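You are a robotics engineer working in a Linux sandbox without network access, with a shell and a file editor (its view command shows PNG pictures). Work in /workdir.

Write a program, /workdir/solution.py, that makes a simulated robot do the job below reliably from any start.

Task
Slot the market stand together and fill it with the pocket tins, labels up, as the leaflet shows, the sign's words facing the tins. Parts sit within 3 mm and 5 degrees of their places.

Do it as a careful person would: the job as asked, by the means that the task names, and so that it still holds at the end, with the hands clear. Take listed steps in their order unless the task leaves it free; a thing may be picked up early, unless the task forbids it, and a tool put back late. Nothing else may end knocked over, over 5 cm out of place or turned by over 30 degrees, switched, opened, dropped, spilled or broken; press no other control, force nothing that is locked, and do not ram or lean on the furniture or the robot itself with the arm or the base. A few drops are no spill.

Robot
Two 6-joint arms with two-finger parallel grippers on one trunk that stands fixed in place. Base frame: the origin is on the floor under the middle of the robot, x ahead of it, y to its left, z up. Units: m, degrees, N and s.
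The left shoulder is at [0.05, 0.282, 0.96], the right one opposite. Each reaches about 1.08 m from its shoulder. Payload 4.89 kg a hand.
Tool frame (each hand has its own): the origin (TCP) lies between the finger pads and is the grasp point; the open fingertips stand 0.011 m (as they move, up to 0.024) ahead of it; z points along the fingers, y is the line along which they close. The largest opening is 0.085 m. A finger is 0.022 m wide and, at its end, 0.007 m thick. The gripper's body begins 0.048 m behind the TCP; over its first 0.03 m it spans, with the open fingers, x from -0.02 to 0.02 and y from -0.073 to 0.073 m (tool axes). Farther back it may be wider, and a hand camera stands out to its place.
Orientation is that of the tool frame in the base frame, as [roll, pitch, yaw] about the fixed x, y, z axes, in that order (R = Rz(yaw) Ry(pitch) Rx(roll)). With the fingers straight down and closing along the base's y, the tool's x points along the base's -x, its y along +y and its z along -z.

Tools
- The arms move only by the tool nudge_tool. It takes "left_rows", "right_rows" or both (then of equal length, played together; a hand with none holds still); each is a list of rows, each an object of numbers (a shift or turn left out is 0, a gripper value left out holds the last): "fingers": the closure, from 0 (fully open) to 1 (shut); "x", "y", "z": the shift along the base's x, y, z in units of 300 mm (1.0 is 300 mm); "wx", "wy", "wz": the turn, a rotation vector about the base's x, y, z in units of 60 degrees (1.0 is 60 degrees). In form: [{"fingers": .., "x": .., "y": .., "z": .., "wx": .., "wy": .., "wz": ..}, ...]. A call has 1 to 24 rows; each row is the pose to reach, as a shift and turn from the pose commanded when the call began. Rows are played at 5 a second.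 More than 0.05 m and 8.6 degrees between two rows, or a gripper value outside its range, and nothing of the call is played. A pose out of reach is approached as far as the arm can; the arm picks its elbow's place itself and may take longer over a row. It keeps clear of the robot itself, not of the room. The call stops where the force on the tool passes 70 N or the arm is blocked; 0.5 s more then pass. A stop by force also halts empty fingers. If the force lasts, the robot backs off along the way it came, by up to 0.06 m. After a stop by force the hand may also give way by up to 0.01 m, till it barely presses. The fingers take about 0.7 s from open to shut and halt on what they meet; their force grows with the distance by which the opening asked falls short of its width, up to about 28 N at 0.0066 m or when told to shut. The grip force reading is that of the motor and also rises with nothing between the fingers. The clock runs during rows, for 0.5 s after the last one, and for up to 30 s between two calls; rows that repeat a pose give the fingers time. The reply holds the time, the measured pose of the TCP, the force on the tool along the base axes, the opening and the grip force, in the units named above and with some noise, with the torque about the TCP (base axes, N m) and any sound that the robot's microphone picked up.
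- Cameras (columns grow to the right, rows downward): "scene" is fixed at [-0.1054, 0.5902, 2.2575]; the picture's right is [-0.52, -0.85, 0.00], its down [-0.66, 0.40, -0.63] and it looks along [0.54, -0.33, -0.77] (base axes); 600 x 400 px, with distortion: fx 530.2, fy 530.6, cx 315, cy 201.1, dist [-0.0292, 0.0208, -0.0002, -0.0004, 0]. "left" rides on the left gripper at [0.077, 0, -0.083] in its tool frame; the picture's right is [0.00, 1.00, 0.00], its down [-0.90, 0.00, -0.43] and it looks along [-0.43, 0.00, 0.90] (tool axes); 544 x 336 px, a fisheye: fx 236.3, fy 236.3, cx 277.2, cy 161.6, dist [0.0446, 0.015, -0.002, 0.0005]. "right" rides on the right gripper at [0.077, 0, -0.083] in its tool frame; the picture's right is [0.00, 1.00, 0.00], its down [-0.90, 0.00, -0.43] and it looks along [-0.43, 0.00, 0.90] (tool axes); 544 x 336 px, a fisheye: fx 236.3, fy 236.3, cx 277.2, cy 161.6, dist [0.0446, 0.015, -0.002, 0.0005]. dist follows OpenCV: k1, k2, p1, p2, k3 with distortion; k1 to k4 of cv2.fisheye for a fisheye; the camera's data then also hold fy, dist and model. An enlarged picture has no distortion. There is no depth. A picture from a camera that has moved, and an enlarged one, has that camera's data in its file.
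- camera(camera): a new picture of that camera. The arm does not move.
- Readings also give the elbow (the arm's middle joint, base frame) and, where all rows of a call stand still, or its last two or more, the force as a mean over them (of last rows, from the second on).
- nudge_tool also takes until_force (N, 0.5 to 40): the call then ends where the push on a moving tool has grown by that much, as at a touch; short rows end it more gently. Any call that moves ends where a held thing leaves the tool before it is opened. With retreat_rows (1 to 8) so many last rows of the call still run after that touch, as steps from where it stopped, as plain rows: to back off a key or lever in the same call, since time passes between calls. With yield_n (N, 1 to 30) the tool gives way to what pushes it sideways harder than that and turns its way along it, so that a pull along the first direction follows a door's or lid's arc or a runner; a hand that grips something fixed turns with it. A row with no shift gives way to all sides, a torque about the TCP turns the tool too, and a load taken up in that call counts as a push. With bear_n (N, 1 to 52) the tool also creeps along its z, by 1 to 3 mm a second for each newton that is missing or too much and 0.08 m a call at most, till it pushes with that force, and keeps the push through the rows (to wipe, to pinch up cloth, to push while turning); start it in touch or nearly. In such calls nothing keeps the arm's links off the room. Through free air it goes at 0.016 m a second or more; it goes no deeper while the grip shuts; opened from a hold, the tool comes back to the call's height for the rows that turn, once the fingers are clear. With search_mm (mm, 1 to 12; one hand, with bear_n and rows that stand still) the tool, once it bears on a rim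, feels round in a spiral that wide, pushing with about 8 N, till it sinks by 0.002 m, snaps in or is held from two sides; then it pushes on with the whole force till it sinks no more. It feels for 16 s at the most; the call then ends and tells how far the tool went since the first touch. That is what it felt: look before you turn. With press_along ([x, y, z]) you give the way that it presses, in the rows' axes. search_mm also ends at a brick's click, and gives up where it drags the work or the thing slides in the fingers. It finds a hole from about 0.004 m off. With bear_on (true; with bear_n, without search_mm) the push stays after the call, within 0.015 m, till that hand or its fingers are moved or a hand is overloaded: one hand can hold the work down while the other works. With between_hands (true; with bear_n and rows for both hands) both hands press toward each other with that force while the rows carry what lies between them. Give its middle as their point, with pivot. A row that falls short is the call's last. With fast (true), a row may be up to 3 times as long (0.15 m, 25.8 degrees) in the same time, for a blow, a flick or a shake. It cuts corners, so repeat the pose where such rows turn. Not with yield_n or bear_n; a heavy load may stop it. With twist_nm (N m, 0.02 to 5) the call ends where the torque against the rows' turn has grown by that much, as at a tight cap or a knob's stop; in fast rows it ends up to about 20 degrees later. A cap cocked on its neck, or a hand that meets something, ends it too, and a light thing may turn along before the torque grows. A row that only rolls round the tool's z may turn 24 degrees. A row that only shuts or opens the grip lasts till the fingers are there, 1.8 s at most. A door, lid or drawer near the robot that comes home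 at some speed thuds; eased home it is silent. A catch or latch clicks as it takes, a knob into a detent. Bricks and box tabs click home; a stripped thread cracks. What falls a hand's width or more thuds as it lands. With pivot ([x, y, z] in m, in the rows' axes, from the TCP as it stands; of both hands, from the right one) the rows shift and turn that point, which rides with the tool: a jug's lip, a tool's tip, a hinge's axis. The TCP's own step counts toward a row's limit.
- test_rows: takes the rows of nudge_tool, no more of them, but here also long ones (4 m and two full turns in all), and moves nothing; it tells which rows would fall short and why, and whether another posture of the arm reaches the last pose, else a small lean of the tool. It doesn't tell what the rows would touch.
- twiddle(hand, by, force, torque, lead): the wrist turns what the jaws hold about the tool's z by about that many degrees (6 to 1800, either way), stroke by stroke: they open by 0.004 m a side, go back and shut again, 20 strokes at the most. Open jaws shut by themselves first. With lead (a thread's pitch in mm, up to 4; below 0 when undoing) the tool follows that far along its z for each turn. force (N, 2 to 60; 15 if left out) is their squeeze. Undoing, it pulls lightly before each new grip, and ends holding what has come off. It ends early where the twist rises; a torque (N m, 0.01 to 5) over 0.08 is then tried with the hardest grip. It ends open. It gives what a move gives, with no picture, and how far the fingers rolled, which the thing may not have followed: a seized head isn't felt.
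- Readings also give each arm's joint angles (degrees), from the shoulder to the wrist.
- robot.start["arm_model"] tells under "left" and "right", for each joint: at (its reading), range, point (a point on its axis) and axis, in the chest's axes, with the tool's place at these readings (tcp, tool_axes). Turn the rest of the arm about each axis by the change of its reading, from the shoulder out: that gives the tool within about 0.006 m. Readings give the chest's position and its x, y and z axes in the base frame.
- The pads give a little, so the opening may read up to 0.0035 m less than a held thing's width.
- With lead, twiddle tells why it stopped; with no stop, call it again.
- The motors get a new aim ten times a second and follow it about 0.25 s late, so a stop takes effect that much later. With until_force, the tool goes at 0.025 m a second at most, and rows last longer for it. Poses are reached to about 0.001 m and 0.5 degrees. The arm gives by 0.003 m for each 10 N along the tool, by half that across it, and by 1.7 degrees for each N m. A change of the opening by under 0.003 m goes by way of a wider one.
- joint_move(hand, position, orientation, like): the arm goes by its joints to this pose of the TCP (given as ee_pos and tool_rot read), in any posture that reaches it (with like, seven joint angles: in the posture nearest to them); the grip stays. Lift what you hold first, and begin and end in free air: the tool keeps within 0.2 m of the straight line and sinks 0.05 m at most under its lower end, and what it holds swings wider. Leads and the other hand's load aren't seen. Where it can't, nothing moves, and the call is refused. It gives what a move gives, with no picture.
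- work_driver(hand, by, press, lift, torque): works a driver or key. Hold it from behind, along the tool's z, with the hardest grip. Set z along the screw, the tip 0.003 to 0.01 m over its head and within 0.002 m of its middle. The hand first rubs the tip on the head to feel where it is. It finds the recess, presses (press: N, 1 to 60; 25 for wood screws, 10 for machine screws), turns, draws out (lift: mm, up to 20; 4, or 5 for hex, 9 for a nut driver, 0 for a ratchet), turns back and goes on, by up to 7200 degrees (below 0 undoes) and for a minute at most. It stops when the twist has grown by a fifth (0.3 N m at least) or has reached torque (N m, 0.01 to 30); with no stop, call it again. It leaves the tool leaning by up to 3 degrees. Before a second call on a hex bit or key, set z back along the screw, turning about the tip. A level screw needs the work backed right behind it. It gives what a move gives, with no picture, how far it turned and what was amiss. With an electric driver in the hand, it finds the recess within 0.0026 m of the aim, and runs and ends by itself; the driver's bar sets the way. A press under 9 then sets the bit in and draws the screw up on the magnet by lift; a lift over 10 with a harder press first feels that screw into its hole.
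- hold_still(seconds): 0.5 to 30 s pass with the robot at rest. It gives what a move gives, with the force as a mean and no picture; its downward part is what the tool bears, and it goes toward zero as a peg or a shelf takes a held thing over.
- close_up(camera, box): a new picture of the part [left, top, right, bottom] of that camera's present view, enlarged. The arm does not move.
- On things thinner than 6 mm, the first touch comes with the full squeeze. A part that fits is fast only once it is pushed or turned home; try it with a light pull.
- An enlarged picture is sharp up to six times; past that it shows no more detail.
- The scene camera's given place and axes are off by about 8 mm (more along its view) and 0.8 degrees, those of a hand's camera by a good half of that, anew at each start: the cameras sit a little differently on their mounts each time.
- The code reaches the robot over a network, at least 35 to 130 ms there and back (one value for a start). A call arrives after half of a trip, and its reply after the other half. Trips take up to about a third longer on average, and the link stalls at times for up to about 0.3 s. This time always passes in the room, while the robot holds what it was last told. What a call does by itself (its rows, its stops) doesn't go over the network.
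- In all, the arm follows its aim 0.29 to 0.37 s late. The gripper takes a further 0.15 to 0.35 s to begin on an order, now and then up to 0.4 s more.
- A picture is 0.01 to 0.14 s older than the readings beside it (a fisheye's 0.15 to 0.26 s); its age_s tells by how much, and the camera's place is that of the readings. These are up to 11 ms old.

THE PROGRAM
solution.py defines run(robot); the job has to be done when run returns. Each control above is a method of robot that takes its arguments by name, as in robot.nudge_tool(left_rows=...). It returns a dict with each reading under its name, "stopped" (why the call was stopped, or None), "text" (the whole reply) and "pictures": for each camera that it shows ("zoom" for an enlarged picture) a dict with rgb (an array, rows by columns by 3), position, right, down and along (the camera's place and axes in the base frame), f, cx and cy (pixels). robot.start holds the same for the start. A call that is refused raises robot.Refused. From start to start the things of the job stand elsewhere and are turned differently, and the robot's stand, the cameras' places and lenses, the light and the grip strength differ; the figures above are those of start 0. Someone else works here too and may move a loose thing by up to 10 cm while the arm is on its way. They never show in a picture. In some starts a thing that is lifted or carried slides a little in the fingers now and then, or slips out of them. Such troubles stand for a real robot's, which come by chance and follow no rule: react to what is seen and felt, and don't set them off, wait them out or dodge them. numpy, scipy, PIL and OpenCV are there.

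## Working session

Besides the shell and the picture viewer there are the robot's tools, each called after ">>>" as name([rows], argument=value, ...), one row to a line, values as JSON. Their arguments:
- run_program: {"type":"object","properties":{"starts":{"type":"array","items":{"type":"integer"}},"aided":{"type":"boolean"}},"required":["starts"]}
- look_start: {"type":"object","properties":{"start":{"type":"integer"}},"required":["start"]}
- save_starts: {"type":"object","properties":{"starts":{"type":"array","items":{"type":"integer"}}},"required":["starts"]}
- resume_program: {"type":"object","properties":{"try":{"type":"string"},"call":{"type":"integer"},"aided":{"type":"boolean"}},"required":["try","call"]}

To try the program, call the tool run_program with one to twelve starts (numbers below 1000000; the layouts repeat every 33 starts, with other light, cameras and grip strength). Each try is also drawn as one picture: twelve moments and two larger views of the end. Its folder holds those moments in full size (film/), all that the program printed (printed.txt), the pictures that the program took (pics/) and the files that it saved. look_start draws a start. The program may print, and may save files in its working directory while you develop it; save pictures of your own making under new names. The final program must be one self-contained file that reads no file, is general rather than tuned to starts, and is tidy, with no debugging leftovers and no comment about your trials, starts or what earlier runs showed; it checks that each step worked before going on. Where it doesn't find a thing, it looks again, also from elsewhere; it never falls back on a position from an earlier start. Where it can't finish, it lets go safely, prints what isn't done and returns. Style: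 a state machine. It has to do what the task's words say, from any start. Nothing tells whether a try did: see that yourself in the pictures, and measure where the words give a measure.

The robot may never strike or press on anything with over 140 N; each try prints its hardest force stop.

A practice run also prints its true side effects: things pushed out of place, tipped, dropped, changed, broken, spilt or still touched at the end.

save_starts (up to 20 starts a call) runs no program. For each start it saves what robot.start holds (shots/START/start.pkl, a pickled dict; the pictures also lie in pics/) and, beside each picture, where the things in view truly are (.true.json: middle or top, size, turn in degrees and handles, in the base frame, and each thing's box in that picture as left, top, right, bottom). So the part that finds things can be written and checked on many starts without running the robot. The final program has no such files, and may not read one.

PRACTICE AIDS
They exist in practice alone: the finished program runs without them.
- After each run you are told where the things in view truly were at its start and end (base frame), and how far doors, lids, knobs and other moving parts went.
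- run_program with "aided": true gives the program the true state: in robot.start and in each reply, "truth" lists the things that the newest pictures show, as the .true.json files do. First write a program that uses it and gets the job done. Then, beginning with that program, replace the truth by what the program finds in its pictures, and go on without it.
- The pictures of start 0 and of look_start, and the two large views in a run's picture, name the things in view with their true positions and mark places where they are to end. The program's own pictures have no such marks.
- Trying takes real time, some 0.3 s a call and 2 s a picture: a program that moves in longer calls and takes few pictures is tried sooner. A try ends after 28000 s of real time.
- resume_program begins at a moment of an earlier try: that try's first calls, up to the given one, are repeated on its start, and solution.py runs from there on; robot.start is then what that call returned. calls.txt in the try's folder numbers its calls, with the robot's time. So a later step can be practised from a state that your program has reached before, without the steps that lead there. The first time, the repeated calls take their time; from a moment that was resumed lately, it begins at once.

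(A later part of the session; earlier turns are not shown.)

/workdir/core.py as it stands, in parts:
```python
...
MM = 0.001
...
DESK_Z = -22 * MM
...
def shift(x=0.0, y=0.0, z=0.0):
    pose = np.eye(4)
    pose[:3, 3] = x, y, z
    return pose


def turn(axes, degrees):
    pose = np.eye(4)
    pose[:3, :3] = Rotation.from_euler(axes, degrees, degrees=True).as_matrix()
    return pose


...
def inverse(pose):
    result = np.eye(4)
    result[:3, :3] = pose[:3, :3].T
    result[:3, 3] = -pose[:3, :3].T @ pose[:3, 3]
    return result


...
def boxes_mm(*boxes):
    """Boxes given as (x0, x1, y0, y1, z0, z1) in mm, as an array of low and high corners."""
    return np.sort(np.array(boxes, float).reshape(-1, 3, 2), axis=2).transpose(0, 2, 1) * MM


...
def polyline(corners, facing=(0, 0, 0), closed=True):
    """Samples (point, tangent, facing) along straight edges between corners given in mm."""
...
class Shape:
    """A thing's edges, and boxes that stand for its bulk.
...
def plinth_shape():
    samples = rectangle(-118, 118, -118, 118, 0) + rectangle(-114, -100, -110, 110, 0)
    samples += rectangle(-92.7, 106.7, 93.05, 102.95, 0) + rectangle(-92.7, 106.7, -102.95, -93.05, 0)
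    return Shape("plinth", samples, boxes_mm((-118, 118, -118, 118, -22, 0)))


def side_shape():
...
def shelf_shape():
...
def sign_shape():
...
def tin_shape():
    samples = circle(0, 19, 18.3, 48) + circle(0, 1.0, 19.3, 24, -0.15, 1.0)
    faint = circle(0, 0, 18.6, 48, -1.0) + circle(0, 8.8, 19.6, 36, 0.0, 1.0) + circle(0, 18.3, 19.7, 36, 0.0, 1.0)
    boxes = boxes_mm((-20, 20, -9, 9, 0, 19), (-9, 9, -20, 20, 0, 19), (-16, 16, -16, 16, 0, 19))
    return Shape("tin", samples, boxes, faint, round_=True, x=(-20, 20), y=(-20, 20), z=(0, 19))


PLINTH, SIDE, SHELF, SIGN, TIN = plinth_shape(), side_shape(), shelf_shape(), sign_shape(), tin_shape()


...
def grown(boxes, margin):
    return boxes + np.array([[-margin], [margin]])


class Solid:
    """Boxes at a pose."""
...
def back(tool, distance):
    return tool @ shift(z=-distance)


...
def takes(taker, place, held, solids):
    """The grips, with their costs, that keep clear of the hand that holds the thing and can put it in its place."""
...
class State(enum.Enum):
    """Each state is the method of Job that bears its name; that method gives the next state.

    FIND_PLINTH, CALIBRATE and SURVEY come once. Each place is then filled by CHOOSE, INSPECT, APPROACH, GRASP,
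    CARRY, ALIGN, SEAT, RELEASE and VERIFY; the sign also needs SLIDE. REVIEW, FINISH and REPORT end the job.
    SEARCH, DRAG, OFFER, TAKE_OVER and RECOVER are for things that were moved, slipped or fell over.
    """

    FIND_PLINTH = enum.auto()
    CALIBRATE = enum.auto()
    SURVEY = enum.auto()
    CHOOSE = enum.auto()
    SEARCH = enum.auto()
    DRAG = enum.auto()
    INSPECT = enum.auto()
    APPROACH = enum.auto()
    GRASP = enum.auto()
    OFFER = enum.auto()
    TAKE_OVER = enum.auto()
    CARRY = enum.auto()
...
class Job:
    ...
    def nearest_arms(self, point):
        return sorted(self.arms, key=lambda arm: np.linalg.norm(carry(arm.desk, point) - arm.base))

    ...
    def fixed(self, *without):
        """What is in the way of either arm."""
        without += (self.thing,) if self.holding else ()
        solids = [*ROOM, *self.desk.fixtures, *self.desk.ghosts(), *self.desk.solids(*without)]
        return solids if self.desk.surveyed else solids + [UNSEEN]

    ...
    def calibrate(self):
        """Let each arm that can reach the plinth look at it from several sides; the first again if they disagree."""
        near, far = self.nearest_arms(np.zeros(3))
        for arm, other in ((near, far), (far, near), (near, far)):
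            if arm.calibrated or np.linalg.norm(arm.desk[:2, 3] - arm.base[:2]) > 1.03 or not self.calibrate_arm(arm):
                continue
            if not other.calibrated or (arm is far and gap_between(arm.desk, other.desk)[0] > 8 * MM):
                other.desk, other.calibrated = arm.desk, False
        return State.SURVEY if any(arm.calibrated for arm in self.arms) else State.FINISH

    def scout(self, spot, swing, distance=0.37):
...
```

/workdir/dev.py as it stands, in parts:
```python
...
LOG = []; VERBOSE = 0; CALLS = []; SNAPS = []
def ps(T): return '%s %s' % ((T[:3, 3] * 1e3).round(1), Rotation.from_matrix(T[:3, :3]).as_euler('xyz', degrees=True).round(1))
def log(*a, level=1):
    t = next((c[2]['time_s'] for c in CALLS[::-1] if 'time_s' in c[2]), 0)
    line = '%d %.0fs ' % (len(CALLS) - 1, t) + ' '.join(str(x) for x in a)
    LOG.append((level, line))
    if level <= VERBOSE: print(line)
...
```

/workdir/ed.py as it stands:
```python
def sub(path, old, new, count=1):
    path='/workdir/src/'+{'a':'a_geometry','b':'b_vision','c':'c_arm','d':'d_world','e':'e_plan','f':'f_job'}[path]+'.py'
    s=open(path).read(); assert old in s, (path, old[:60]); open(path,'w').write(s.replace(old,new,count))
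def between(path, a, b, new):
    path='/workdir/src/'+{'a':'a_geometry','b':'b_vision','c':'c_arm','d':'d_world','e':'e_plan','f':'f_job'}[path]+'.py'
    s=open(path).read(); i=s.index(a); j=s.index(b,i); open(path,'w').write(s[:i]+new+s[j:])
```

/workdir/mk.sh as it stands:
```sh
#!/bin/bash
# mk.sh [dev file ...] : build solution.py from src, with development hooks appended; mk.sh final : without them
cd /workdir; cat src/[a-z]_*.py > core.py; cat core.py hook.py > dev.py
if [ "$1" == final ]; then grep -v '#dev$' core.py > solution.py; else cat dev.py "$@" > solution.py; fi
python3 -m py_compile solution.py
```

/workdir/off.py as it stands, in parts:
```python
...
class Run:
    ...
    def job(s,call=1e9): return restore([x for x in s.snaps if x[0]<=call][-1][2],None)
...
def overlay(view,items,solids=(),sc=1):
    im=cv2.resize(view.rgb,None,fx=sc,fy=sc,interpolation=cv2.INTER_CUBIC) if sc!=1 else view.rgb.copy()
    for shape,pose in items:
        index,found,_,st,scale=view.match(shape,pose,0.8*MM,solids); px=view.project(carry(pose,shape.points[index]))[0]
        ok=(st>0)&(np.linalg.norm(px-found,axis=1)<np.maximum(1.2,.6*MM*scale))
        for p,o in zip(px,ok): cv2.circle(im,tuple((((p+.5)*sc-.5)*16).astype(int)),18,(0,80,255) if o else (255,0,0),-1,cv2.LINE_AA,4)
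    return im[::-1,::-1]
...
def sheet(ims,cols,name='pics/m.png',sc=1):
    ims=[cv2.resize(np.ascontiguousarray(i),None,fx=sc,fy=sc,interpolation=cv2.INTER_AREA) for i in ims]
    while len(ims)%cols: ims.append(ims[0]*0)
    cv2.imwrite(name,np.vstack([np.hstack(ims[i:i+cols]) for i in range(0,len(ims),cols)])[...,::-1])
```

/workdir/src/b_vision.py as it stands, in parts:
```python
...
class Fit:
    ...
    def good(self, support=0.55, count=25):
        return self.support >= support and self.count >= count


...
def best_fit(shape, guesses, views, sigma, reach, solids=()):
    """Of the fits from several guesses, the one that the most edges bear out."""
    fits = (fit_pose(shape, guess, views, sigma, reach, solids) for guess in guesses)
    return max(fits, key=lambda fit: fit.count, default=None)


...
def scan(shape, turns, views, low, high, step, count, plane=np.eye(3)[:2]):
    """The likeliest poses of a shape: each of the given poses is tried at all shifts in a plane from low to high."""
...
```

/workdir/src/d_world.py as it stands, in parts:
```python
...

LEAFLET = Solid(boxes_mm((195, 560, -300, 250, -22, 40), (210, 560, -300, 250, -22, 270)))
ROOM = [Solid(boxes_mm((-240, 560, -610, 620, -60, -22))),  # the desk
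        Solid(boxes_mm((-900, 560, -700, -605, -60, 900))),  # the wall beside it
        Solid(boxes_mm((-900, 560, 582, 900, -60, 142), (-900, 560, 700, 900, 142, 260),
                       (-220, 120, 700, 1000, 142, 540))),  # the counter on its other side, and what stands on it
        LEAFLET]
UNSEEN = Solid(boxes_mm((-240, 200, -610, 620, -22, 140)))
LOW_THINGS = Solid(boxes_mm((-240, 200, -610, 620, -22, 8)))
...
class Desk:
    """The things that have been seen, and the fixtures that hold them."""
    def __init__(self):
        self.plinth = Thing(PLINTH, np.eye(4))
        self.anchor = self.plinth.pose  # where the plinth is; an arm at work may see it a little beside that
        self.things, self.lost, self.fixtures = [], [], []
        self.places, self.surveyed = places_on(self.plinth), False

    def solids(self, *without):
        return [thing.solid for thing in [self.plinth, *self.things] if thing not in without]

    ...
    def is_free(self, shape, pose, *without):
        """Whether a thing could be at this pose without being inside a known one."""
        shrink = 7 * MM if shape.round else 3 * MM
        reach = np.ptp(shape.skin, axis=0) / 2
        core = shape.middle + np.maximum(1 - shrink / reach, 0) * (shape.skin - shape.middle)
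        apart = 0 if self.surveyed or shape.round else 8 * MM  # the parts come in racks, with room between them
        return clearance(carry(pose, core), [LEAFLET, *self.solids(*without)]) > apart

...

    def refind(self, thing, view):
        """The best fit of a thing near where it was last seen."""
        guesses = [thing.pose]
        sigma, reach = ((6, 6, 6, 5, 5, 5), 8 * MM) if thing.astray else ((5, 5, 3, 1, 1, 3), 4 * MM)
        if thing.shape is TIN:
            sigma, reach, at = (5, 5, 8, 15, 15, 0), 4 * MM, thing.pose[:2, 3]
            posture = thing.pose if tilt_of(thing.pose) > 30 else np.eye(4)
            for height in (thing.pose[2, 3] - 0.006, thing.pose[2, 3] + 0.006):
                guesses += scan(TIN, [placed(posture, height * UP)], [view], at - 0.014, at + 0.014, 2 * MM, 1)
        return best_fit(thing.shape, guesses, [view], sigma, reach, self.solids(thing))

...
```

View /workdir/pics/m.png

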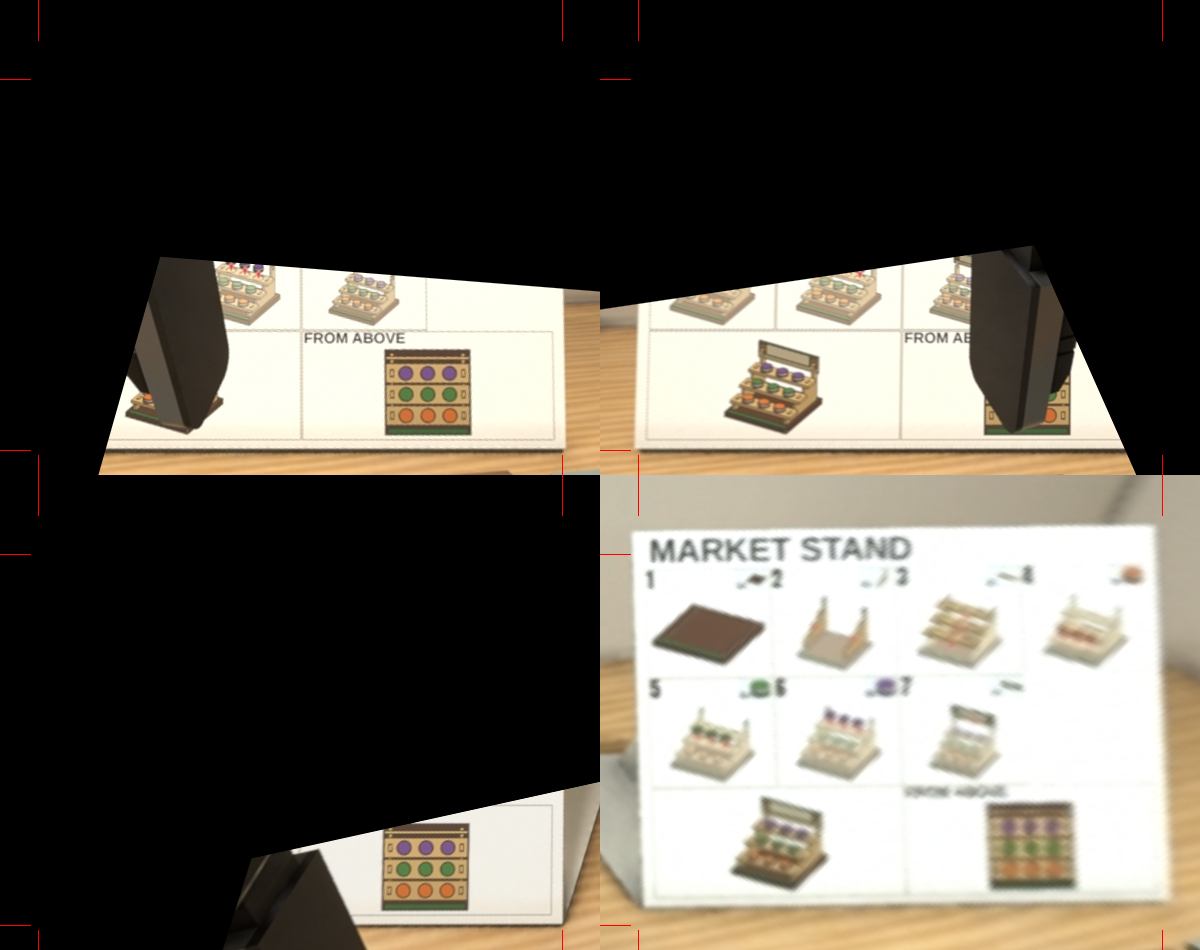

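```bash
cd /workdir && python3 - <<'E'
import json,glob
for n in (0,1,5,14):
    for f in sorted(glob.glob('shots/%d/pics/*scene*.true.json'%n)):
        d=json.load(open(f))
        items=d if isinstance(d,list) else d.get('things',d)
        for t in items:
            s=json.dumps(t)
            if 'leaf' in s or 'plinth' in s or 'instr' in s: print(n,s[:400])
E
cat t_plan.py; cat t_dry.py
```

```text
0 {"name": "stand plinth", "centre": [0.838, 0.002, 0.751], "size": [0.236, 0.236, 0.022], "yaw": -90.0, "tilt": 0, "foot_top_z": [0.74, 0.762], "box": [270, 190, 363, 254]}
1 {"name": "stand plinth", "centre": [0.838, 0.002, 0.751], "size": [0.236, 0.236, 0.022], "yaw": -90.0, "tilt": 0, "foot_top_z": [0.74, 0.762], "box": [239, 165, 326, 244]}
5 {"name": "stand plinth", "centre": [0.662, 0.523, 0.751], "size": [0.236, 0.236, 0.022], "yaw": -45.0, "tilt": 0, "foot_top_z": [0.74, 0.762], "box": [292, 123, 393, 228]}
14 {"name": "stand plinth", "centre": [0.629, -0.556, 0.751], "size": [0.236, 0.236, 0.022], "yaw": -135.0, "tilt": 0, "foot_top_z": [0.74, 0.762], "box": [231, 171, 335, 250]}
from t_dry import *
def world(n):
    f,job=setup(n); D=job.desk; P=job.arms[0].desk; B=inverse(P)
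    for t in truth(n):
        nm=t['name']; c=np.array(t['centre'])
        if 'side' in nm: T=B@shift(c[0],c[1],.749)@turn('z',t['yaw']+90); T=placed(turn('z',(heading_of(T)+90)%180-90),T[:3,3]); D.add(Thing(SIDE,T))
        elif 'shelf' in nm: D.add(Thing(SHELF,B@shift(c[0],c[1],.757)@turn('z',t['yaw'])))
        elif 'sign' in nm: T=B@shift(c[0],c[1],.749)@turn('z',t['yaw']); T=placed(turn('z',(heading_of(T)+90)%180-90),T[:3,3]); D.add(Thing(SIGN,T))
        elif nm.endswith('tin'): D.add(Thing(TIN,B@shift(c[0],c[1],c[2]-.0095),nm.split()[0]))
    D.surveyed=True
    for a in job.arms:
        a.calibrated=np.linalg.norm(a.desk[:2,3]-a.base[:2])<1.03; job.park(a)
    return f,job
if __name__=='__main__':
  brief=sys.argv[1]=='-b'
  for n in map(int,sys.argv[1+brief:]):
    f,job=world(n); D=job.desk; print('start',n,len(D.things),end=' ' if brief else '\n')
    for place in D.places:
        t=time.time()
        if job.choose() is not State.INSPECT:
            print('  ',place.name,'NONE',len(D.loose(place.shape,place.colour)),end=' ' if brief else '\n'); place.thing=Thing(place.shape,place.home()); continue
        arm,thing,grip=job.arm,job.thing,job.grip; tool=thing.pose@grip; job.park(job.other(arm))
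        c0=best_pick(arm,thing,grip,job.fixed(thing))[0]
        c,seat=best_put(arm,place,grip,job.fixed(thing)); put=seat@grip
        r=arm.route(shift(z=LIFT)@tool,seat@shift(z=place.depth+HOVER)@grip,loaded_hand(thing.shape,grip),job.fixed(thing)+job.other(arm).solids+[LOW_THINGS])
        line='  %-17s %-5s %.1f+%.1f from %s off %s head %.0f->%.0f tilt %.0f lean %.0f spare %.3f %.3f route %s %.1fs'%(place.name,arm.name,c0,c,(thing.pose[:2,3]*1e3).round(),(grip[:3,3]*1e3).round(),wrap(heading_of(tool)),heading_of(put),np.degrees(np.arcsin(-tool[2,0])),tilt_of(seat),arm.posture(tool)[0],arm.posture(put)[0],r and len(r),time.time()-t)
        if not brief: print(line)
        elif not r or c0>7 or (c>7 and place.shape is not SIGN): print('\n'+line,end='')
        thing.pose=placed(turn('z',heading_of(seat)),place.home()[:3,3]); place.fill(thing)
    print()
# dry run of the motion planning with a robot that just goes where it is told
from dev import *
import dev,sys
from bev import truth
class Fake:
    offline=True; Refused=RuntimeError
    def __init__(s,n):
        s.start=pickle.load(open(f'shots/{n}/start.pkl','rb')); s.r=dict(s.start); s.rows=0
    def nudge_tool(s,**k):
        for h in('left','right'):
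            rows=k.get(h+'_rows')
            if rows:
                prev=np.zeros(6)
                for r in rows:
                    v=np.array([r[a] for a in('x','y','z','wx','wy','wz')]); assert np.linalg.norm((v-prev)[:3])*.3<.05; prev=v
                T=placed(turn('xyz',s.r[h+'_tool_rot']),s.r[h+'_ee_pos']); T=placed(twist(np.r_[0,0,0,np.radians(v[3:]*60)])@T,T[:3,3]+v[:3]*.3)
                s.r=dict(s.r); s.r[h+'_ee_pos']=T[:3,3]; s.r[h+'_tool_rot']=Rotation.from_matrix(T[:3,:3]).as_euler('xyz',degrees=True); s.rows+=len(rows)
                if 'fingers' in r: s.r[h+'_grip_width']=.085*(1-r['fingers'])
        return s.r
def setup(n):
    f=Fake(n); job=Job(f); P=[t for t in truth(n) if t['name']=='stand plinth'][0]
    for a in job.arms: a.desk=shift(*P['centre'][:2],.762)@turn('z',P['yaw']+90)
    return f,job
if __name__=='__main__':
    Arm.look=lambda s,p:True
    for n in (0,5,8,14):
        f,job=setup(n); t=time.time()
        for arm in job.nearest_arms(np.zeros(3)):
            d=np.linalg.norm(arm.desk[:2,3]-arm.base[:2]); print(n,arm.name,'%.3f'%d)
            if d>1.03: continue
            arm.calibrated=True
            for sw,tl,di in [(0,0,.44),(-55, 0, 0.32), (0, -18, 0.3), (55, 0, 0.32), (0, 22, 0.34)]:
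                print('  ',job.view(arm,np.zeros(3),sw,tl,di,.1),ps(arm.pose),f.rows)
        for spot in SPOTS:
            p=np.array([*spot,MAT_Z]); arm=next(a for a in job.nearest_arms(p) if a.calibrated); print('  ',spot,arm.name,job.view(arm,p,0,-5,.37,.2),ps(arm.pose),f.rows)
        print(time.time()-t)
```

```bash
cd /workdir && cp -r src src_035 && cat > _e.py <<'E'
from ed import *
sub('a','''PLINTH, SIDE, SHELF, SIGN, TIN = plinth_shape(), side_shape(), shelf_shape(), sign_shape(), tin_shape()
''','''def leaflet_shape():
    """The sheet with its printed frames, and behind it the easel on which it leans back."""
    samples = polyline([(0, 211, 0), (0, -211, 0), (0, -211, 305), (0, 211, 305)])
    samples += polyline([(0, 202, 9), (0, -202, 9), (0, -202, 96), (0, 202, 96)])
    samples += polyline([(0, 0, 9), (0, 0, 180)], closed=False)
    return Shape("leaflet", samples, boxes_mm((0, 172, -211, 211, 0, 305)))


PLINTH, SIDE, SHELF, SIGN, TIN = plinth_shape(), side_shape(), shelf_shape(), sign_shape(), tin_shape()
LEAFLET, EASEL = leaflet_shape(), shift(z=DESK_Z + 3 * MM) @ turn("y", 28)
''')
sub('d','''LEAFLET = Solid(boxes_mm((195, 560, -300, 250, -22, 40), (210, 560, -300, 250, -22, 270)))
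''','')
sub('d','''  # the counter on its other side, and what stands on it
        LEAFLET]
''',''']  # the counter on its other side, and what stands on it
BEHIND_PLINTH = Solid(boxes_mm((195, 560, -300, 250, -22, 40), (210, 560, -300, 250, -22, 270)))
''')
sub('d','''        self.things, self.lost, self.fixtures = [], [], []
''','''        self.things, self.lost, self.fixtures, self.leaflet = [], [], [], BEHIND_PLINTH
''')
sub('d','[LEAFLET, *self.solids(*without)]','[self.leaflet, *self.solids(*without)]')
sub('d','''    def refind(self, thing, view):''','''    def notice_leaflet(self, view):
        """Tells whether a view shows the leaflet, and notes the room that it takes."""
        turns = [turn("z", heading) @ EASEL for heading in range(-24, 25, 2)]
        guesses = scan(LEAFLET, turns, [view], (0.13, -0.2), (0.32, 0.2), 4 * MM, 5)
        fit = best_fit(LEAFLET, guesses, [view], (5, 5, 2, 1, 1, 1), 5 * MM, self.solids())
        log("leaflet", fit and (ps(fit.pose), "%.2f" % fit.support, fit.count))  #dev
        if not fit or not fit.good(0.6, 60):
            return False
        self.leaflet = Solid(grown(LEAFLET.boxes, 6 * MM), fit.pose)
        return True

    def refind(self, thing, view):''')
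sub('f','''    CALIBRATE = enum.auto()
''','''    CALIBRATE = enum.auto()
    FIND_LEAFLET = enum.auto()
''')
sub('f','''    FIND_PLINTH, CALIBRATE and SURVEY come once. Each place is then filled by CHOOSE, INSPECT, APPROACH, GRASP,
    CARRY, ALIGN, SEAT, RELEASE and VERIFY; the sign also needs SLIDE. REVIEW, FINISH and REPORT end the job.
''','''    The states up to SURVEY come once. Each place is then filled by CHOOSE, INSPECT, APPROACH, GRASP, CARRY,
    ALIGN, SEAT, RELEASE and VERIFY; the sign also needs SLIDE. REVIEW, FINISH and REPORT end the job.
''')
sub('f','solids = [*ROOM, *self.desk.fixtures,','solids = [*ROOM, self.desk.leaflet, *self.desk.fixtures,')
sub('f','''        return State.SURVEY if any(arm.calibrated for arm in self.arms) else State.FINISH
''','''        return State.FIND_LEAFLET if any(arm.calibrated for arm in self.arms) else State.FINISH

    def find_leaflet(self):
        """See where the leaflet stands; unless it is found, the hands keep out of all the room behind the plinth."""
        point = np.array([0.2, 0.0, 0.03])
        for swing, arm in itertools.product((0, -30, 30), self.nearest_arms(point)):
            view = arm.calibrated and self.view(arm, point, swing, 15, 0.46, 0.36)
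            if view and self.desk.notice_leaflet(view):
                break
        return State.SURVEY
''')
E
python3 _e.py && sed -n 1,12p src/d_world.py && ./mk.sh && cat py.sh && cat > _t.py <<'E'
from off import *
import sys
r=Run('035_start364'); ims=[]
for i in (12,21,191):
    v=r.view(i); D=Desk(); t=time.time(); dev.VERBOSE=1; ok=D.notice_leaflet(v); print(ok,time.time()-t)
    P=inverse(D.leaflet.back); ims.append(overlay(v,[(LEAFLET,P)]))
sheet(ims,2)
E
python3 _t.py
```

```text
# ---------------------------------------------------------------- what stands on the desk

ROOM = [Solid(boxes_mm((-240, 560, -610, 620, -60, -22))),  # the desk
        Solid(boxes_mm((-900, 560, -700, -605, -60, 900))),  # the wall beside it
        Solid(boxes_mm((-900, 560, 582, 900, -60, 142), (-900, 560, 700, 900, 142, 260),
                       (-220, 120, 700, 1000, 142, 540))),]  # the counter on its other side, and what stands on it
BEHIND_PLINTH = Solid(boxes_mm((195, 560, -300, 250, -22, 40), (210, 560, -300, 250, -22, 270)))
UNSEEN = Solid(boxes_mm((-240, 200, -610, 620, -22, 140)))
LOW_THINGS = Solid(boxes_mm((-240, 200, -610, 620, -22, 8)))
RACK = boxes_mm((-78, -52, -14, 14, 0, 13), (52, 78, -14, 14, 0, 13))
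FIXTURES = {  # what a part comes on, in the part's frame
    SIDE: (RACK, boxes_mm((-140, 132, -71, 211, -9, 0))),
#!/bin/bash
cd /workdir; PYTHONPATH=/workdir:$PYTHONPATH python3 "$@"
-1 0s leaflet ('[200.5  -1.2 -18.4] [ 0.3 28.3 -8.1]', '0.74', np.int64(98))
True 0.571000337600708
-1 0s leaflet ('[198.8  10.1 -19. ] [ 1.  29.  -5.5]', '0.78', np.int64(103))
True 0.6043906211853027
-1 0s leaflet ('[202.4   1.5 -18.7] [-0.3 28.1 -9.8]', '0.77', np.int64(49))
False 0.566317081451416
```

View /workdir/pics/m.png

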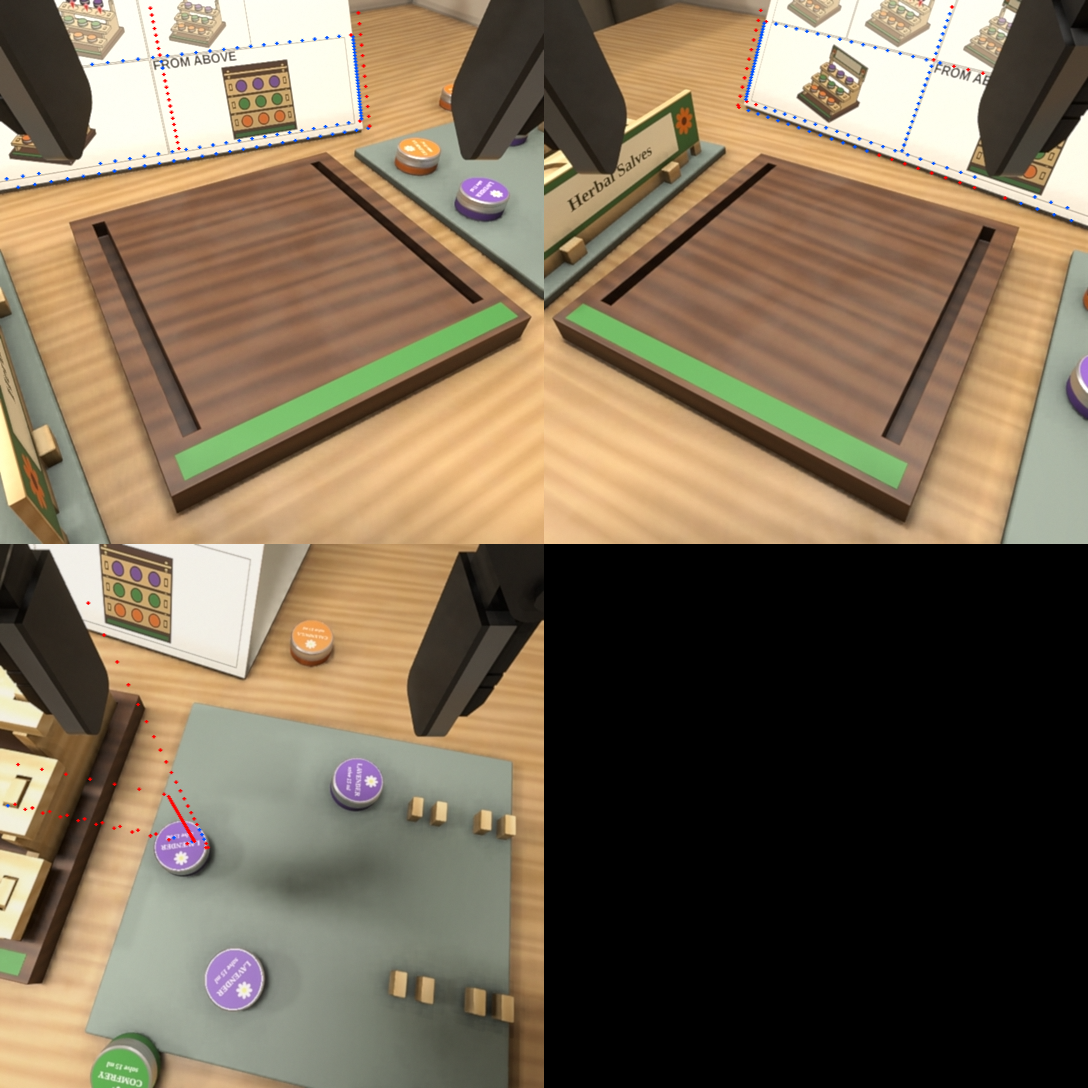

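```bash
cd /workdir && cat > _e.py <<'E'
from ed import *
between('a','def leaflet_shape():','    return Shape("leaflet"','''def leaflet_shape():
    """The sheet with its drawing of the stand from above, and behind it the easel on which it leans back."""
    samples = polyline([(0, 211, 0), (0, -211, 0), (0, -211, 305), (0, 211, 305)])
    samples += polyline([(0, -66, 12), (0, -135, 12), (0, -135, 81), (0, -66, 81)])
''')
sub('d','142, 540))),]  #','142, 540)))]  #')
E
python3 _e.py && ./mk.sh && python3 _t.py
cat exp5.py; cat > exp11.py <<'E'

Job.survey = lambda self: State.DONE
VERBOSE = 0
def experiment(job):
    for l in LOG:
        if 'leaflet' in l[1]: print(l[1])
E
./mk.sh exp11.py
```

```text
-1 0s leaflet ('[202.2   8.  -19.1] [ 0.4 28.5 -8.4]', '0.96', np.int64(125))
True 0.5549201965332031
-1 0s leaflet ('[201.3   9.1 -18. ] [ 0.4 28.3 -8.1]', '1.00', np.int64(62))
True 0.5797810554504395
-1 0s leaflet ('[200.1  11.3 -19.1] [ 0.3 28.7 -7.8]', '1.00', np.int64(95))
True 0.5598797798156738

_init = Job.__init__
def _new(self, robot):
    _init(self, robot); self.desk.places = [p for p in self.desk.places if p.shape is not TIN]
Job.__init__ = _new
```

>>> run_program(starts=[364,5,14,8,28,17])

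```text
start 364: the program ran to its end; ended at 62 s after 24 calls; force stops 0; side effects: none; picture: runs/036_start364/film.png
truly, at the start (base frame, m): stand plinth middle [0.838, 0.002, 0.751], turned -90.0 degrees; stepped side middle [0.837, -0.368, 0.825], turned -90.0 degrees; stepped side middle [0.837, -0.42, 0.825], turned -90.0 degrees; tin shelf middle [0.815, 0.405, 0.762], turned 5.0 degrees; calendula pocket tin middle [1.01, -0.337, 0.749], turned 90.0 degrees; calendula pocket tin middle [0.753, -0.31, 0.758], turned -53.0 degrees; calendula pocket tin middle [0.913, -0.19, 0.758], turned -16.0 degrees; tin shelf middle [0.822, 0.327, 0.762], turned 5.0 degrees; comfrey pocket tin middle [0.683, -0.383, 0.754], turned 65.0 degrees; comfrey pocket tin middle [0.665, -0.313, 0.749], turned 136.0 degrees; comfrey pocket tin middle [0.685, -0.195, 0.755], turned 91.0 degrees; tin shelf middle [0.829, 0.249, 0.762], turned 5.0 degrees; lavender pocket tin middle [0.833, -0.19, 0.758], turned 110.0 degrees; lavender pocket tin middle [0.753, -0.25, 0.758], turned 147.0 degrees; lavender pocket tin middle [0.913, -0.31, 0.758], turned -176.0 degrees; green sign middle [0.835, 0.18, 0.78], turned 5.0 degrees
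truly, at the end (base frame, m): stand plinth middle [0.838, 0.002, 0.751], turned -90.0 degrees; stepped side middle [0.837, -0.368, 0.825], turned -90.0 degrees; stepped side middle [0.837, -0.42, 0.825], turned -90.0 degrees; tin shelf middle [0.815, 0.405, 0.762], turned 5.0 degrees; calendula pocket tin middle [1.01, -0.337, 0.749], turned 90.0 degrees; calendula pocket tin middle [0.753, -0.31, 0.758], turned -53.0 degrees; calendula pocket tin middle [0.913, -0.19, 0.758], turned -16.0 degrees; tin shelf middle [0.822, 0.327, 0.762], turned 5.0 degrees; comfrey pocket tin middle [0.683, -0.383, 0.754], turned 65.0 degrees; comfrey pocket tin middle [0.665, -0.313, 0.749], turned 136.0 degrees; comfrey pocket tin middle [0.685, -0.195, 0.755], turned 91.0 degrees; tin shelf middle [0.829, 0.249, 0.762], turned 5.0 degrees; lavender pocket tin middle [0.833, -0.19, 0.758], turned 110.0 degrees; lavender pocket tin middle [0.753, -0.25, 0.758], turned 147.0 degrees; lavender pocket tin middle [0.913, -0.31, 0.758], turned -176.0 degrees; green sign middle [0.835, 0.18, 0.78], turned 5.0 degrees
24 62s leaflet ('[199.    8.5 -19.8] [ 0.3 29.4 -8.1]', '0.86', np.int64(167))
24 62s cpu 21 s

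start 5: the program ran to its end; ended at 34 s after 13 calls; force stops 0; side effects: none; picture: runs/036_start5/film.png
truly, at the start (base frame, m): stand plinth middle [0.662, 0.523, 0.751], turned -45.0 degrees; stepped side middle [0.923, 0.261, 0.825], turned -45.0 degrees; stepped side middle [0.96, 0.224, 0.825], turned -45.0 degrees; tin shelf middle [0.369, 0.785, 0.762], turned 44.0 degrees; calendula pocket tin middle [0.837, 0.342, 0.758], turned -45.0 degrees; calendula pocket tin middle [0.822, 0.243, 0.758], turned -8.0 degrees; calendula pocket tin middle [0.601, 0.335, 0.749], turned 86.0 degrees; tin shelf middle [0.423, 0.729, 0.762], turned 44.0 degrees; comfrey pocket tin middle [0.704, 0.216, 0.749], turned 100.0 degrees; comfrey pocket tin middle [0.795, 0.167, 0.754], turned 131.0 degrees; comfrey pocket tin middle [0.682, 0.294, 0.756], turned 161.0 degrees; tin shelf middle [0.478, 0.673, 0.762], turned 44.0 degrees; lavender pocket tin middle [0.794, 0.384, 0.758], turned 155.0 degrees; lavender pocket tin middle [0.78, 0.285, 0.758], turned -168.0 degrees; lavender pocket tin middle [0.936, 0.356, 0.758], turned -131.0 degrees; green sign middle [0.527, 0.623, 0.78], turned 44.0 degrees
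truly, at the end (base frame, m): stand plinth middle [0.662, 0.523, 0.751], turned -45.0 degrees; stepped side middle [0.923, 0.261, 0.825], turned -45.0 degrees; stepped side middle [0.96, 0.224, 0.825], turned -45.0 degrees; tin shelf middle [0.369, 0.785, 0.762], turned 44.0 degrees; calendula pocket tin middle [0.837, 0.342, 0.758], turned -45.0 degrees; calendula pocket tin middle [0.822, 0.243, 0.758], turned -8.0 degrees; calendula pocket tin middle [0.601, 0.335, 0.749], turned 86.0 degrees; tin shelf middle [0.423, 0.729, 0.762], turned 44.0 degrees; comfrey pocket tin middle [0.704, 0.216, 0.749], turned 100.0 degrees; comfrey pocket tin middle [0.795, 0.167, 0.754], turned 131.0 degrees; comfrey pocket tin middle [0.682, 0.294, 0.756], turned 161.0 degrees; tin shelf middle [0.478, 0.673, 0.762], turned 44.0 degrees; lavender pocket tin middle [0.794, 0.384, 0.758], turned 155.0 degrees; lavender pocket tin middle [0.78, 0.285, 0.758], turned -168.0 degrees; lavender pocket tin middle [0.936, 0.356, 0.758], turned -131.0 degrees; green sign middle [0.527, 0.623, 0.78], turned 44.0 degrees
13 34s leaflet ('[188.9   4.6 -21.2] [-0.5 29.   0. ]', '0.92', np.int64(171))
13 34s cpu 16 s

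start 14: the program ran to its end; ended at 36 s after 13 calls; force stops 0; side effects: none; picture: runs/036_start14/film.png
truly, at the start (base frame, m): stand plinth middle [0.629, -0.556, 0.751], turned -135.0 degrees; stepped side middle [0.364, -0.824, 0.825], turned -135.0 degrees; stepped side middle [0.327, -0.861, 0.825], turned -135.0 degrees; tin shelf middle [0.894, -0.271, 0.762], turned -44.0 degrees; calendula pocket tin middle [0.445, -0.738, 0.758], turned -135.0 degrees; calendula pocket tin middle [0.279, -0.691, 0.754], turned 10.0 degrees; calendula pocket tin middle [0.474, -0.688, 0.758], turned -55.0 degrees; tin shelf middle [0.841, -0.328, 0.762], turned -44.0 degrees; comfrey pocket tin middle [0.31, -0.61, 0.749], turned -151.0 degrees; comfrey pocket tin middle [0.384, -0.538, 0.749], turned 170.0 degrees; comfrey pocket tin middle [0.501, -0.794, 0.758], turned 39.0 degrees; tin shelf middle [0.787, -0.384, 0.762], turned -44.0 degrees; lavender pocket tin middle [0.445, -0.613, 0.758], turned 177.0 degrees; lavender pocket tin middle [0.379, -0.649, 0.758], turned 131.0 degrees; lavender pocket tin middle [0.459, -0.837, 0.758], turned 139.0 degrees; green sign middle [0.738, -0.435, 0.78], turned -44.0 degrees
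truly, at the end (base frame, m): stand plinth middle [0.629, -0.556, 0.751], turned -135.0 degrees; stepped side middle [0.364, -0.824, 0.825], turned -135.0 degrees; stepped side middle [0.327, -0.861, 0.825], turned -135.0 degrees; tin shelf middle [0.894, -0.271, 0.762], turned -44.0 degrees; calendula pocket tin middle [0.445, -0.738, 0.758], turned -135.0 degrees; calendula pocket tin middle [0.279, -0.691, 0.754], turned 10.0 degrees; calendula pocket tin middle [0.474, -0.688, 0.758], turned -55.0 degrees; tin shelf middle [0.841, -0.328, 0.762], turned -44.0 degrees; comfrey pocket tin middle [0.31, -0.61, 0.749], turned -151.0 degrees; comfrey pocket tin middle [0.384, -0.538, 0.749], turned 170.0 degrees; comfrey pocket tin middle [0.501, -0.794, 0.758], turned 39.0 degrees; tin shelf middle [0.787, -0.384, 0.762], turned -44.0 degrees; lavender pocket tin middle [0.445, -0.613, 0.758], turned 177.0 degrees; lavender pocket tin middle [0.379, -0.649, 0.758], turned 131.0 degrees; lavender pocket tin middle [0.459, -0.837, 0.758], turned 139.0 degrees; green sign middle [0.738, -0.435, 0.78], turned -44.0 degrees
13 36s leaflet ('[185.4 -61.3 -19.1] [ 0.4 29.  -5. ]', '0.98', np.int64(160))
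13 36s cpu 17 s

start 8: the program ran to its end; ended at 58 s after 23 calls; force stops 0; side effects: none; picture: runs/036_start8/film.png
truly, at the start (base frame, m): stand plinth middle [0.888, -0.048, 0.751], turned -90.0 degrees; stepped side middle [0.887, -0.418, 0.825], turned -90.0 degrees; stepped side middle [0.887, -0.47, 0.825], turned -90.0 degrees; tin shelf middle [0.878, 0.361, 0.762], turned -4.0 degrees; calendula pocket tin middle [0.883, -0.3, 0.758], turned -90.0 degrees; calendula pocket tin middle [0.69, -0.331, 0.749], turned -94.0 degrees; calendula pocket tin middle [0.706, -0.168, 0.749], turned 157.0 degrees; tin shelf middle [0.872, 0.283, 0.762], turned -4.0 degrees; comfrey pocket tin middle [0.806, -0.2, 0.756], turned 83.0 degrees; comfrey pocket tin middle [0.883, -0.36, 0.758], turned 47.0 degrees; comfrey pocket tin middle [0.694, 0.007, 0.749], turned -100.0 degrees; tin shelf middle [0.867, 0.206, 0.762], turned -4.0 degrees; lavender pocket tin middle [0.869, -0.238, 0.758], turned -83.0 degrees; lavender pocket tin middle [0.736, -0.259, 0.755], turned -120.0 degrees; lavender pocket tin middle [0.803, -0.341, 0.758], turned -55.0 degrees; green sign middle [0.861, 0.136, 0.78], turned -4.0 degrees
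truly, at the end (base frame, m): stand plinth middle [0.888, -0.048, 0.751], turned -90.0 degrees; stepped side middle [0.887, -0.418, 0.825], turned -90.0 degrees; stepped side middle [0.887, -0.47, 0.825], turned -90.0 degrees; tin shelf middle [0.878, 0.361, 0.762], turned -4.0 degrees; calendula pocket tin middle [0.883, -0.3, 0.758], turned -90.0 degrees; calendula pocket tin middle [0.69, -0.331, 0.749], turned -94.0 degrees; calendula pocket tin middle [0.706, -0.168, 0.749], turned 157.0 degrees; tin shelf middle [0.872, 0.283, 0.762], turned -4.0 degrees; comfrey pocket tin middle [0.806, -0.2, 0.756], turned 83.0 degrees; comfrey pocket tin middle [0.883, -0.36, 0.758], turned 47.0 degrees; comfrey pocket tin middle [0.694, 0.007, 0.749], turned -100.0 degrees; tin shelf middle [0.867, 0.206, 0.762], turned -4.0 degrees; lavender pocket tin middle [0.869, -0.238, 0.758], turned -83.0 degrees; lavender pocket tin middle [0.736, -0.259, 0.755], turned -120.0 degrees; lavender pocket tin middle [0.803, -0.341, 0.758], turned -55.0 degrees; green sign middle [0.861, 0.136, 0.78], turned -4.0 degrees
23 58s leaflet ('[209.6  27.2 -22.4] [-0.4 28.2  0.7]', '0.90', np.int64(161))
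23 58s cpu 21 s

start 28: the program ran to its end; ended at 65 s after 24 calls; force stops 0; side effects: none; picture: runs/036_start28/film.png
truly, at the start (base frame, m): stand plinth middle [0.888, 0.002, 0.751], turned -90.0 degrees; stepped side middle [0.87, -0.376, 0.825], turned -97.0 degrees; stepped side middle [0.864, -0.427, 0.825], turned -97.0 degrees; tin shelf middle [0.887, 0.387, 0.762], turned -3.0 degrees; calendula pocket tin middle [0.882, -0.258, 0.758], turned -97.0 degrees; calendula pocket tin middle [0.728, -0.287, 0.755], turned 26.0 degrees; calendula pocket tin middle [0.969, -0.209, 0.758], turned -23.0 degrees; tin shelf middle [0.882, 0.309, 0.762], turned -3.0 degrees; comfrey pocket tin middle [0.707, 0.055, 0.749], turned -37.0 degrees; comfrey pocket tin middle [0.712, -0.366, 0.754], turned -150.0 degrees; comfrey pocket tin middle [0.88, -0.197, 0.758], turned 159.0 degrees; tin shelf middle [0.878, 0.231, 0.762], turned -3.0 degrees; lavender pocket tin middle [0.806, -0.214, 0.758], turned -103.0 degrees; lavender pocket tin middle [0.749, -0.186, 0.757], turned 83.0 degrees; lavender pocket tin middle [0.953, -0.328, 0.758], turned 177.0 degrees; green sign middle [0.874, 0.161, 0.78], turned -3.0 degrees
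truly, at the end (base frame, m): stand plinth middle [0.888, 0.002, 0.751], turned -90.0 degrees; stepped side middle [0.87, -0.376, 0.825], turned -97.0 degrees; stepped side middle [0.864, -0.427, 0.825], turned -97.0 degrees; tin shelf middle [0.887, 0.387, 0.762], turned -3.0 degrees; calendula pocket tin middle [0.882, -0.258, 0.758], turned -97.0 degrees; calendula pocket tin middle [0.728, -0.287, 0.755], turned 26.0 degrees; calendula pocket tin middle [0.969, -0.209, 0.758], turned -23.0 degrees; tin shelf middle [0.882, 0.309, 0.762], turned -3.0 degrees; comfrey pocket tin middle [0.707, 0.055, 0.749], turned -37.0 degrees; comfrey pocket tin middle [0.712, -0.366, 0.754], turned -150.0 degrees; comfrey pocket tin middle [0.88, -0.197, 0.758], turned 159.0 degrees; tin shelf middle [0.878, 0.231, 0.762], turned -3.0 degrees; lavender pocket tin middle [0.806, -0.214, 0.758], turned -103.0 degrees; lavender pocket tin middle [0.749, -0.186, 0.757], turned 83.0 degrees; lavender pocket tin middle [0.953, -0.328, 0.758], turned 177.0 degrees; green sign middle [0.874, 0.161, 0.78], turned -3.0 degrees
24 65s leaflet ('[212.2  -6.  -18.7] [ 0.2 29.4 -2.6]', '0.85', np.int64(167))
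24 65s cpu 21 s

start 17: the program ran to its end; ended at 36 s after 13 calls; force stops 0; side effects: none; picture: runs/036_start17/film.png
truly, at the start (base frame, m): stand plinth middle [0.665, -0.52, 0.751], turned -135.0 degrees; stepped side middle [0.402, -0.781, 0.825], turned -135.0 degrees; stepped side middle [0.366, -0.818, 0.825], turned -135.0 degrees; tin shelf middle [0.928, -0.21, 0.762], turned -42.0 degrees; calendula pocket tin middle [0.483, -0.695, 0.758], turned -135.0 degrees; calendula pocket tin middle [0.293, -0.625, 0.749], turned 165.0 degrees; calendula pocket tin middle [0.465, -0.576, 0.758], turned 30.0 degrees; tin shelf middle [0.876, -0.268, 0.762], turned -42.0 degrees; comfrey pocket tin middle [0.487, -0.441, 0.749], turned -72.0 degrees; comfrey pocket tin middle [0.356, -0.564, 0.749], turned 101.0 degrees; comfrey pocket tin middle [0.383, -0.686, 0.758], turned -61.0 degrees; tin shelf middle [0.824, -0.326, 0.762], turned -42.0 degrees; lavender pocket tin middle [0.525, -0.653, 0.758], turned 65.0 degrees; lavender pocket tin middle [0.594, -0.363, 0.749], turned -122.0 degrees; lavender pocket tin middle [0.497, -0.794, 0.758], turned 139.0 degrees; green sign middle [0.778, -0.379, 0.78], turned -42.0 degrees
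truly, at the end (base frame, m): stand plinth middle [0.665, -0.52, 0.751], turned -135.0 degrees; stepped side middle [0.402, -0.781, 0.825], turned -135.0 degrees; stepped side middle [0.366, -0.818, 0.825], turned -135.0 degrees; tin shelf middle [0.928, -0.21, 0.762], turned -42.0 degrees; calendula pocket tin middle [0.483, -0.695, 0.758], turned -135.0 degrees; calendula pocket tin middle [0.293, -0.625, 0.749], turned 165.0 degrees; calendula pocket tin middle [0.465, -0.576, 0.758], turned 30.0 degrees; tin shelf middle [0.876, -0.268, 0.762], turned -42.0 degrees; comfrey pocket tin middle [0.487, -0.441, 0.749], turned -72.0 degrees; comfrey pocket tin middle [0.356, -0.564, 0.749], turned 101.0 degrees; comfrey pocket tin middle [0.383, -0.686, 0.758], turned -61.0 degrees; tin shelf middle [0.824, -0.326, 0.762], turned -42.0 degrees; lavender pocket tin middle [0.525, -0.653, 0.758], turned 65.0 degrees; lavender pocket tin middle [0.594, -0.363, 0.749], turned -122.0 degrees; lavender pocket tin middle [0.497, -0.794, 0.758], turned 139.0 degrees; green sign middle [0.778, -0.379, 0.78], turned -42.0 degrees
13 36s leaflet ('[204.5  81.8 -22.9] [ 0.1 28.8 -2. ]', '0.97', np.int64(176))
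13 36s cpu 17 s
```

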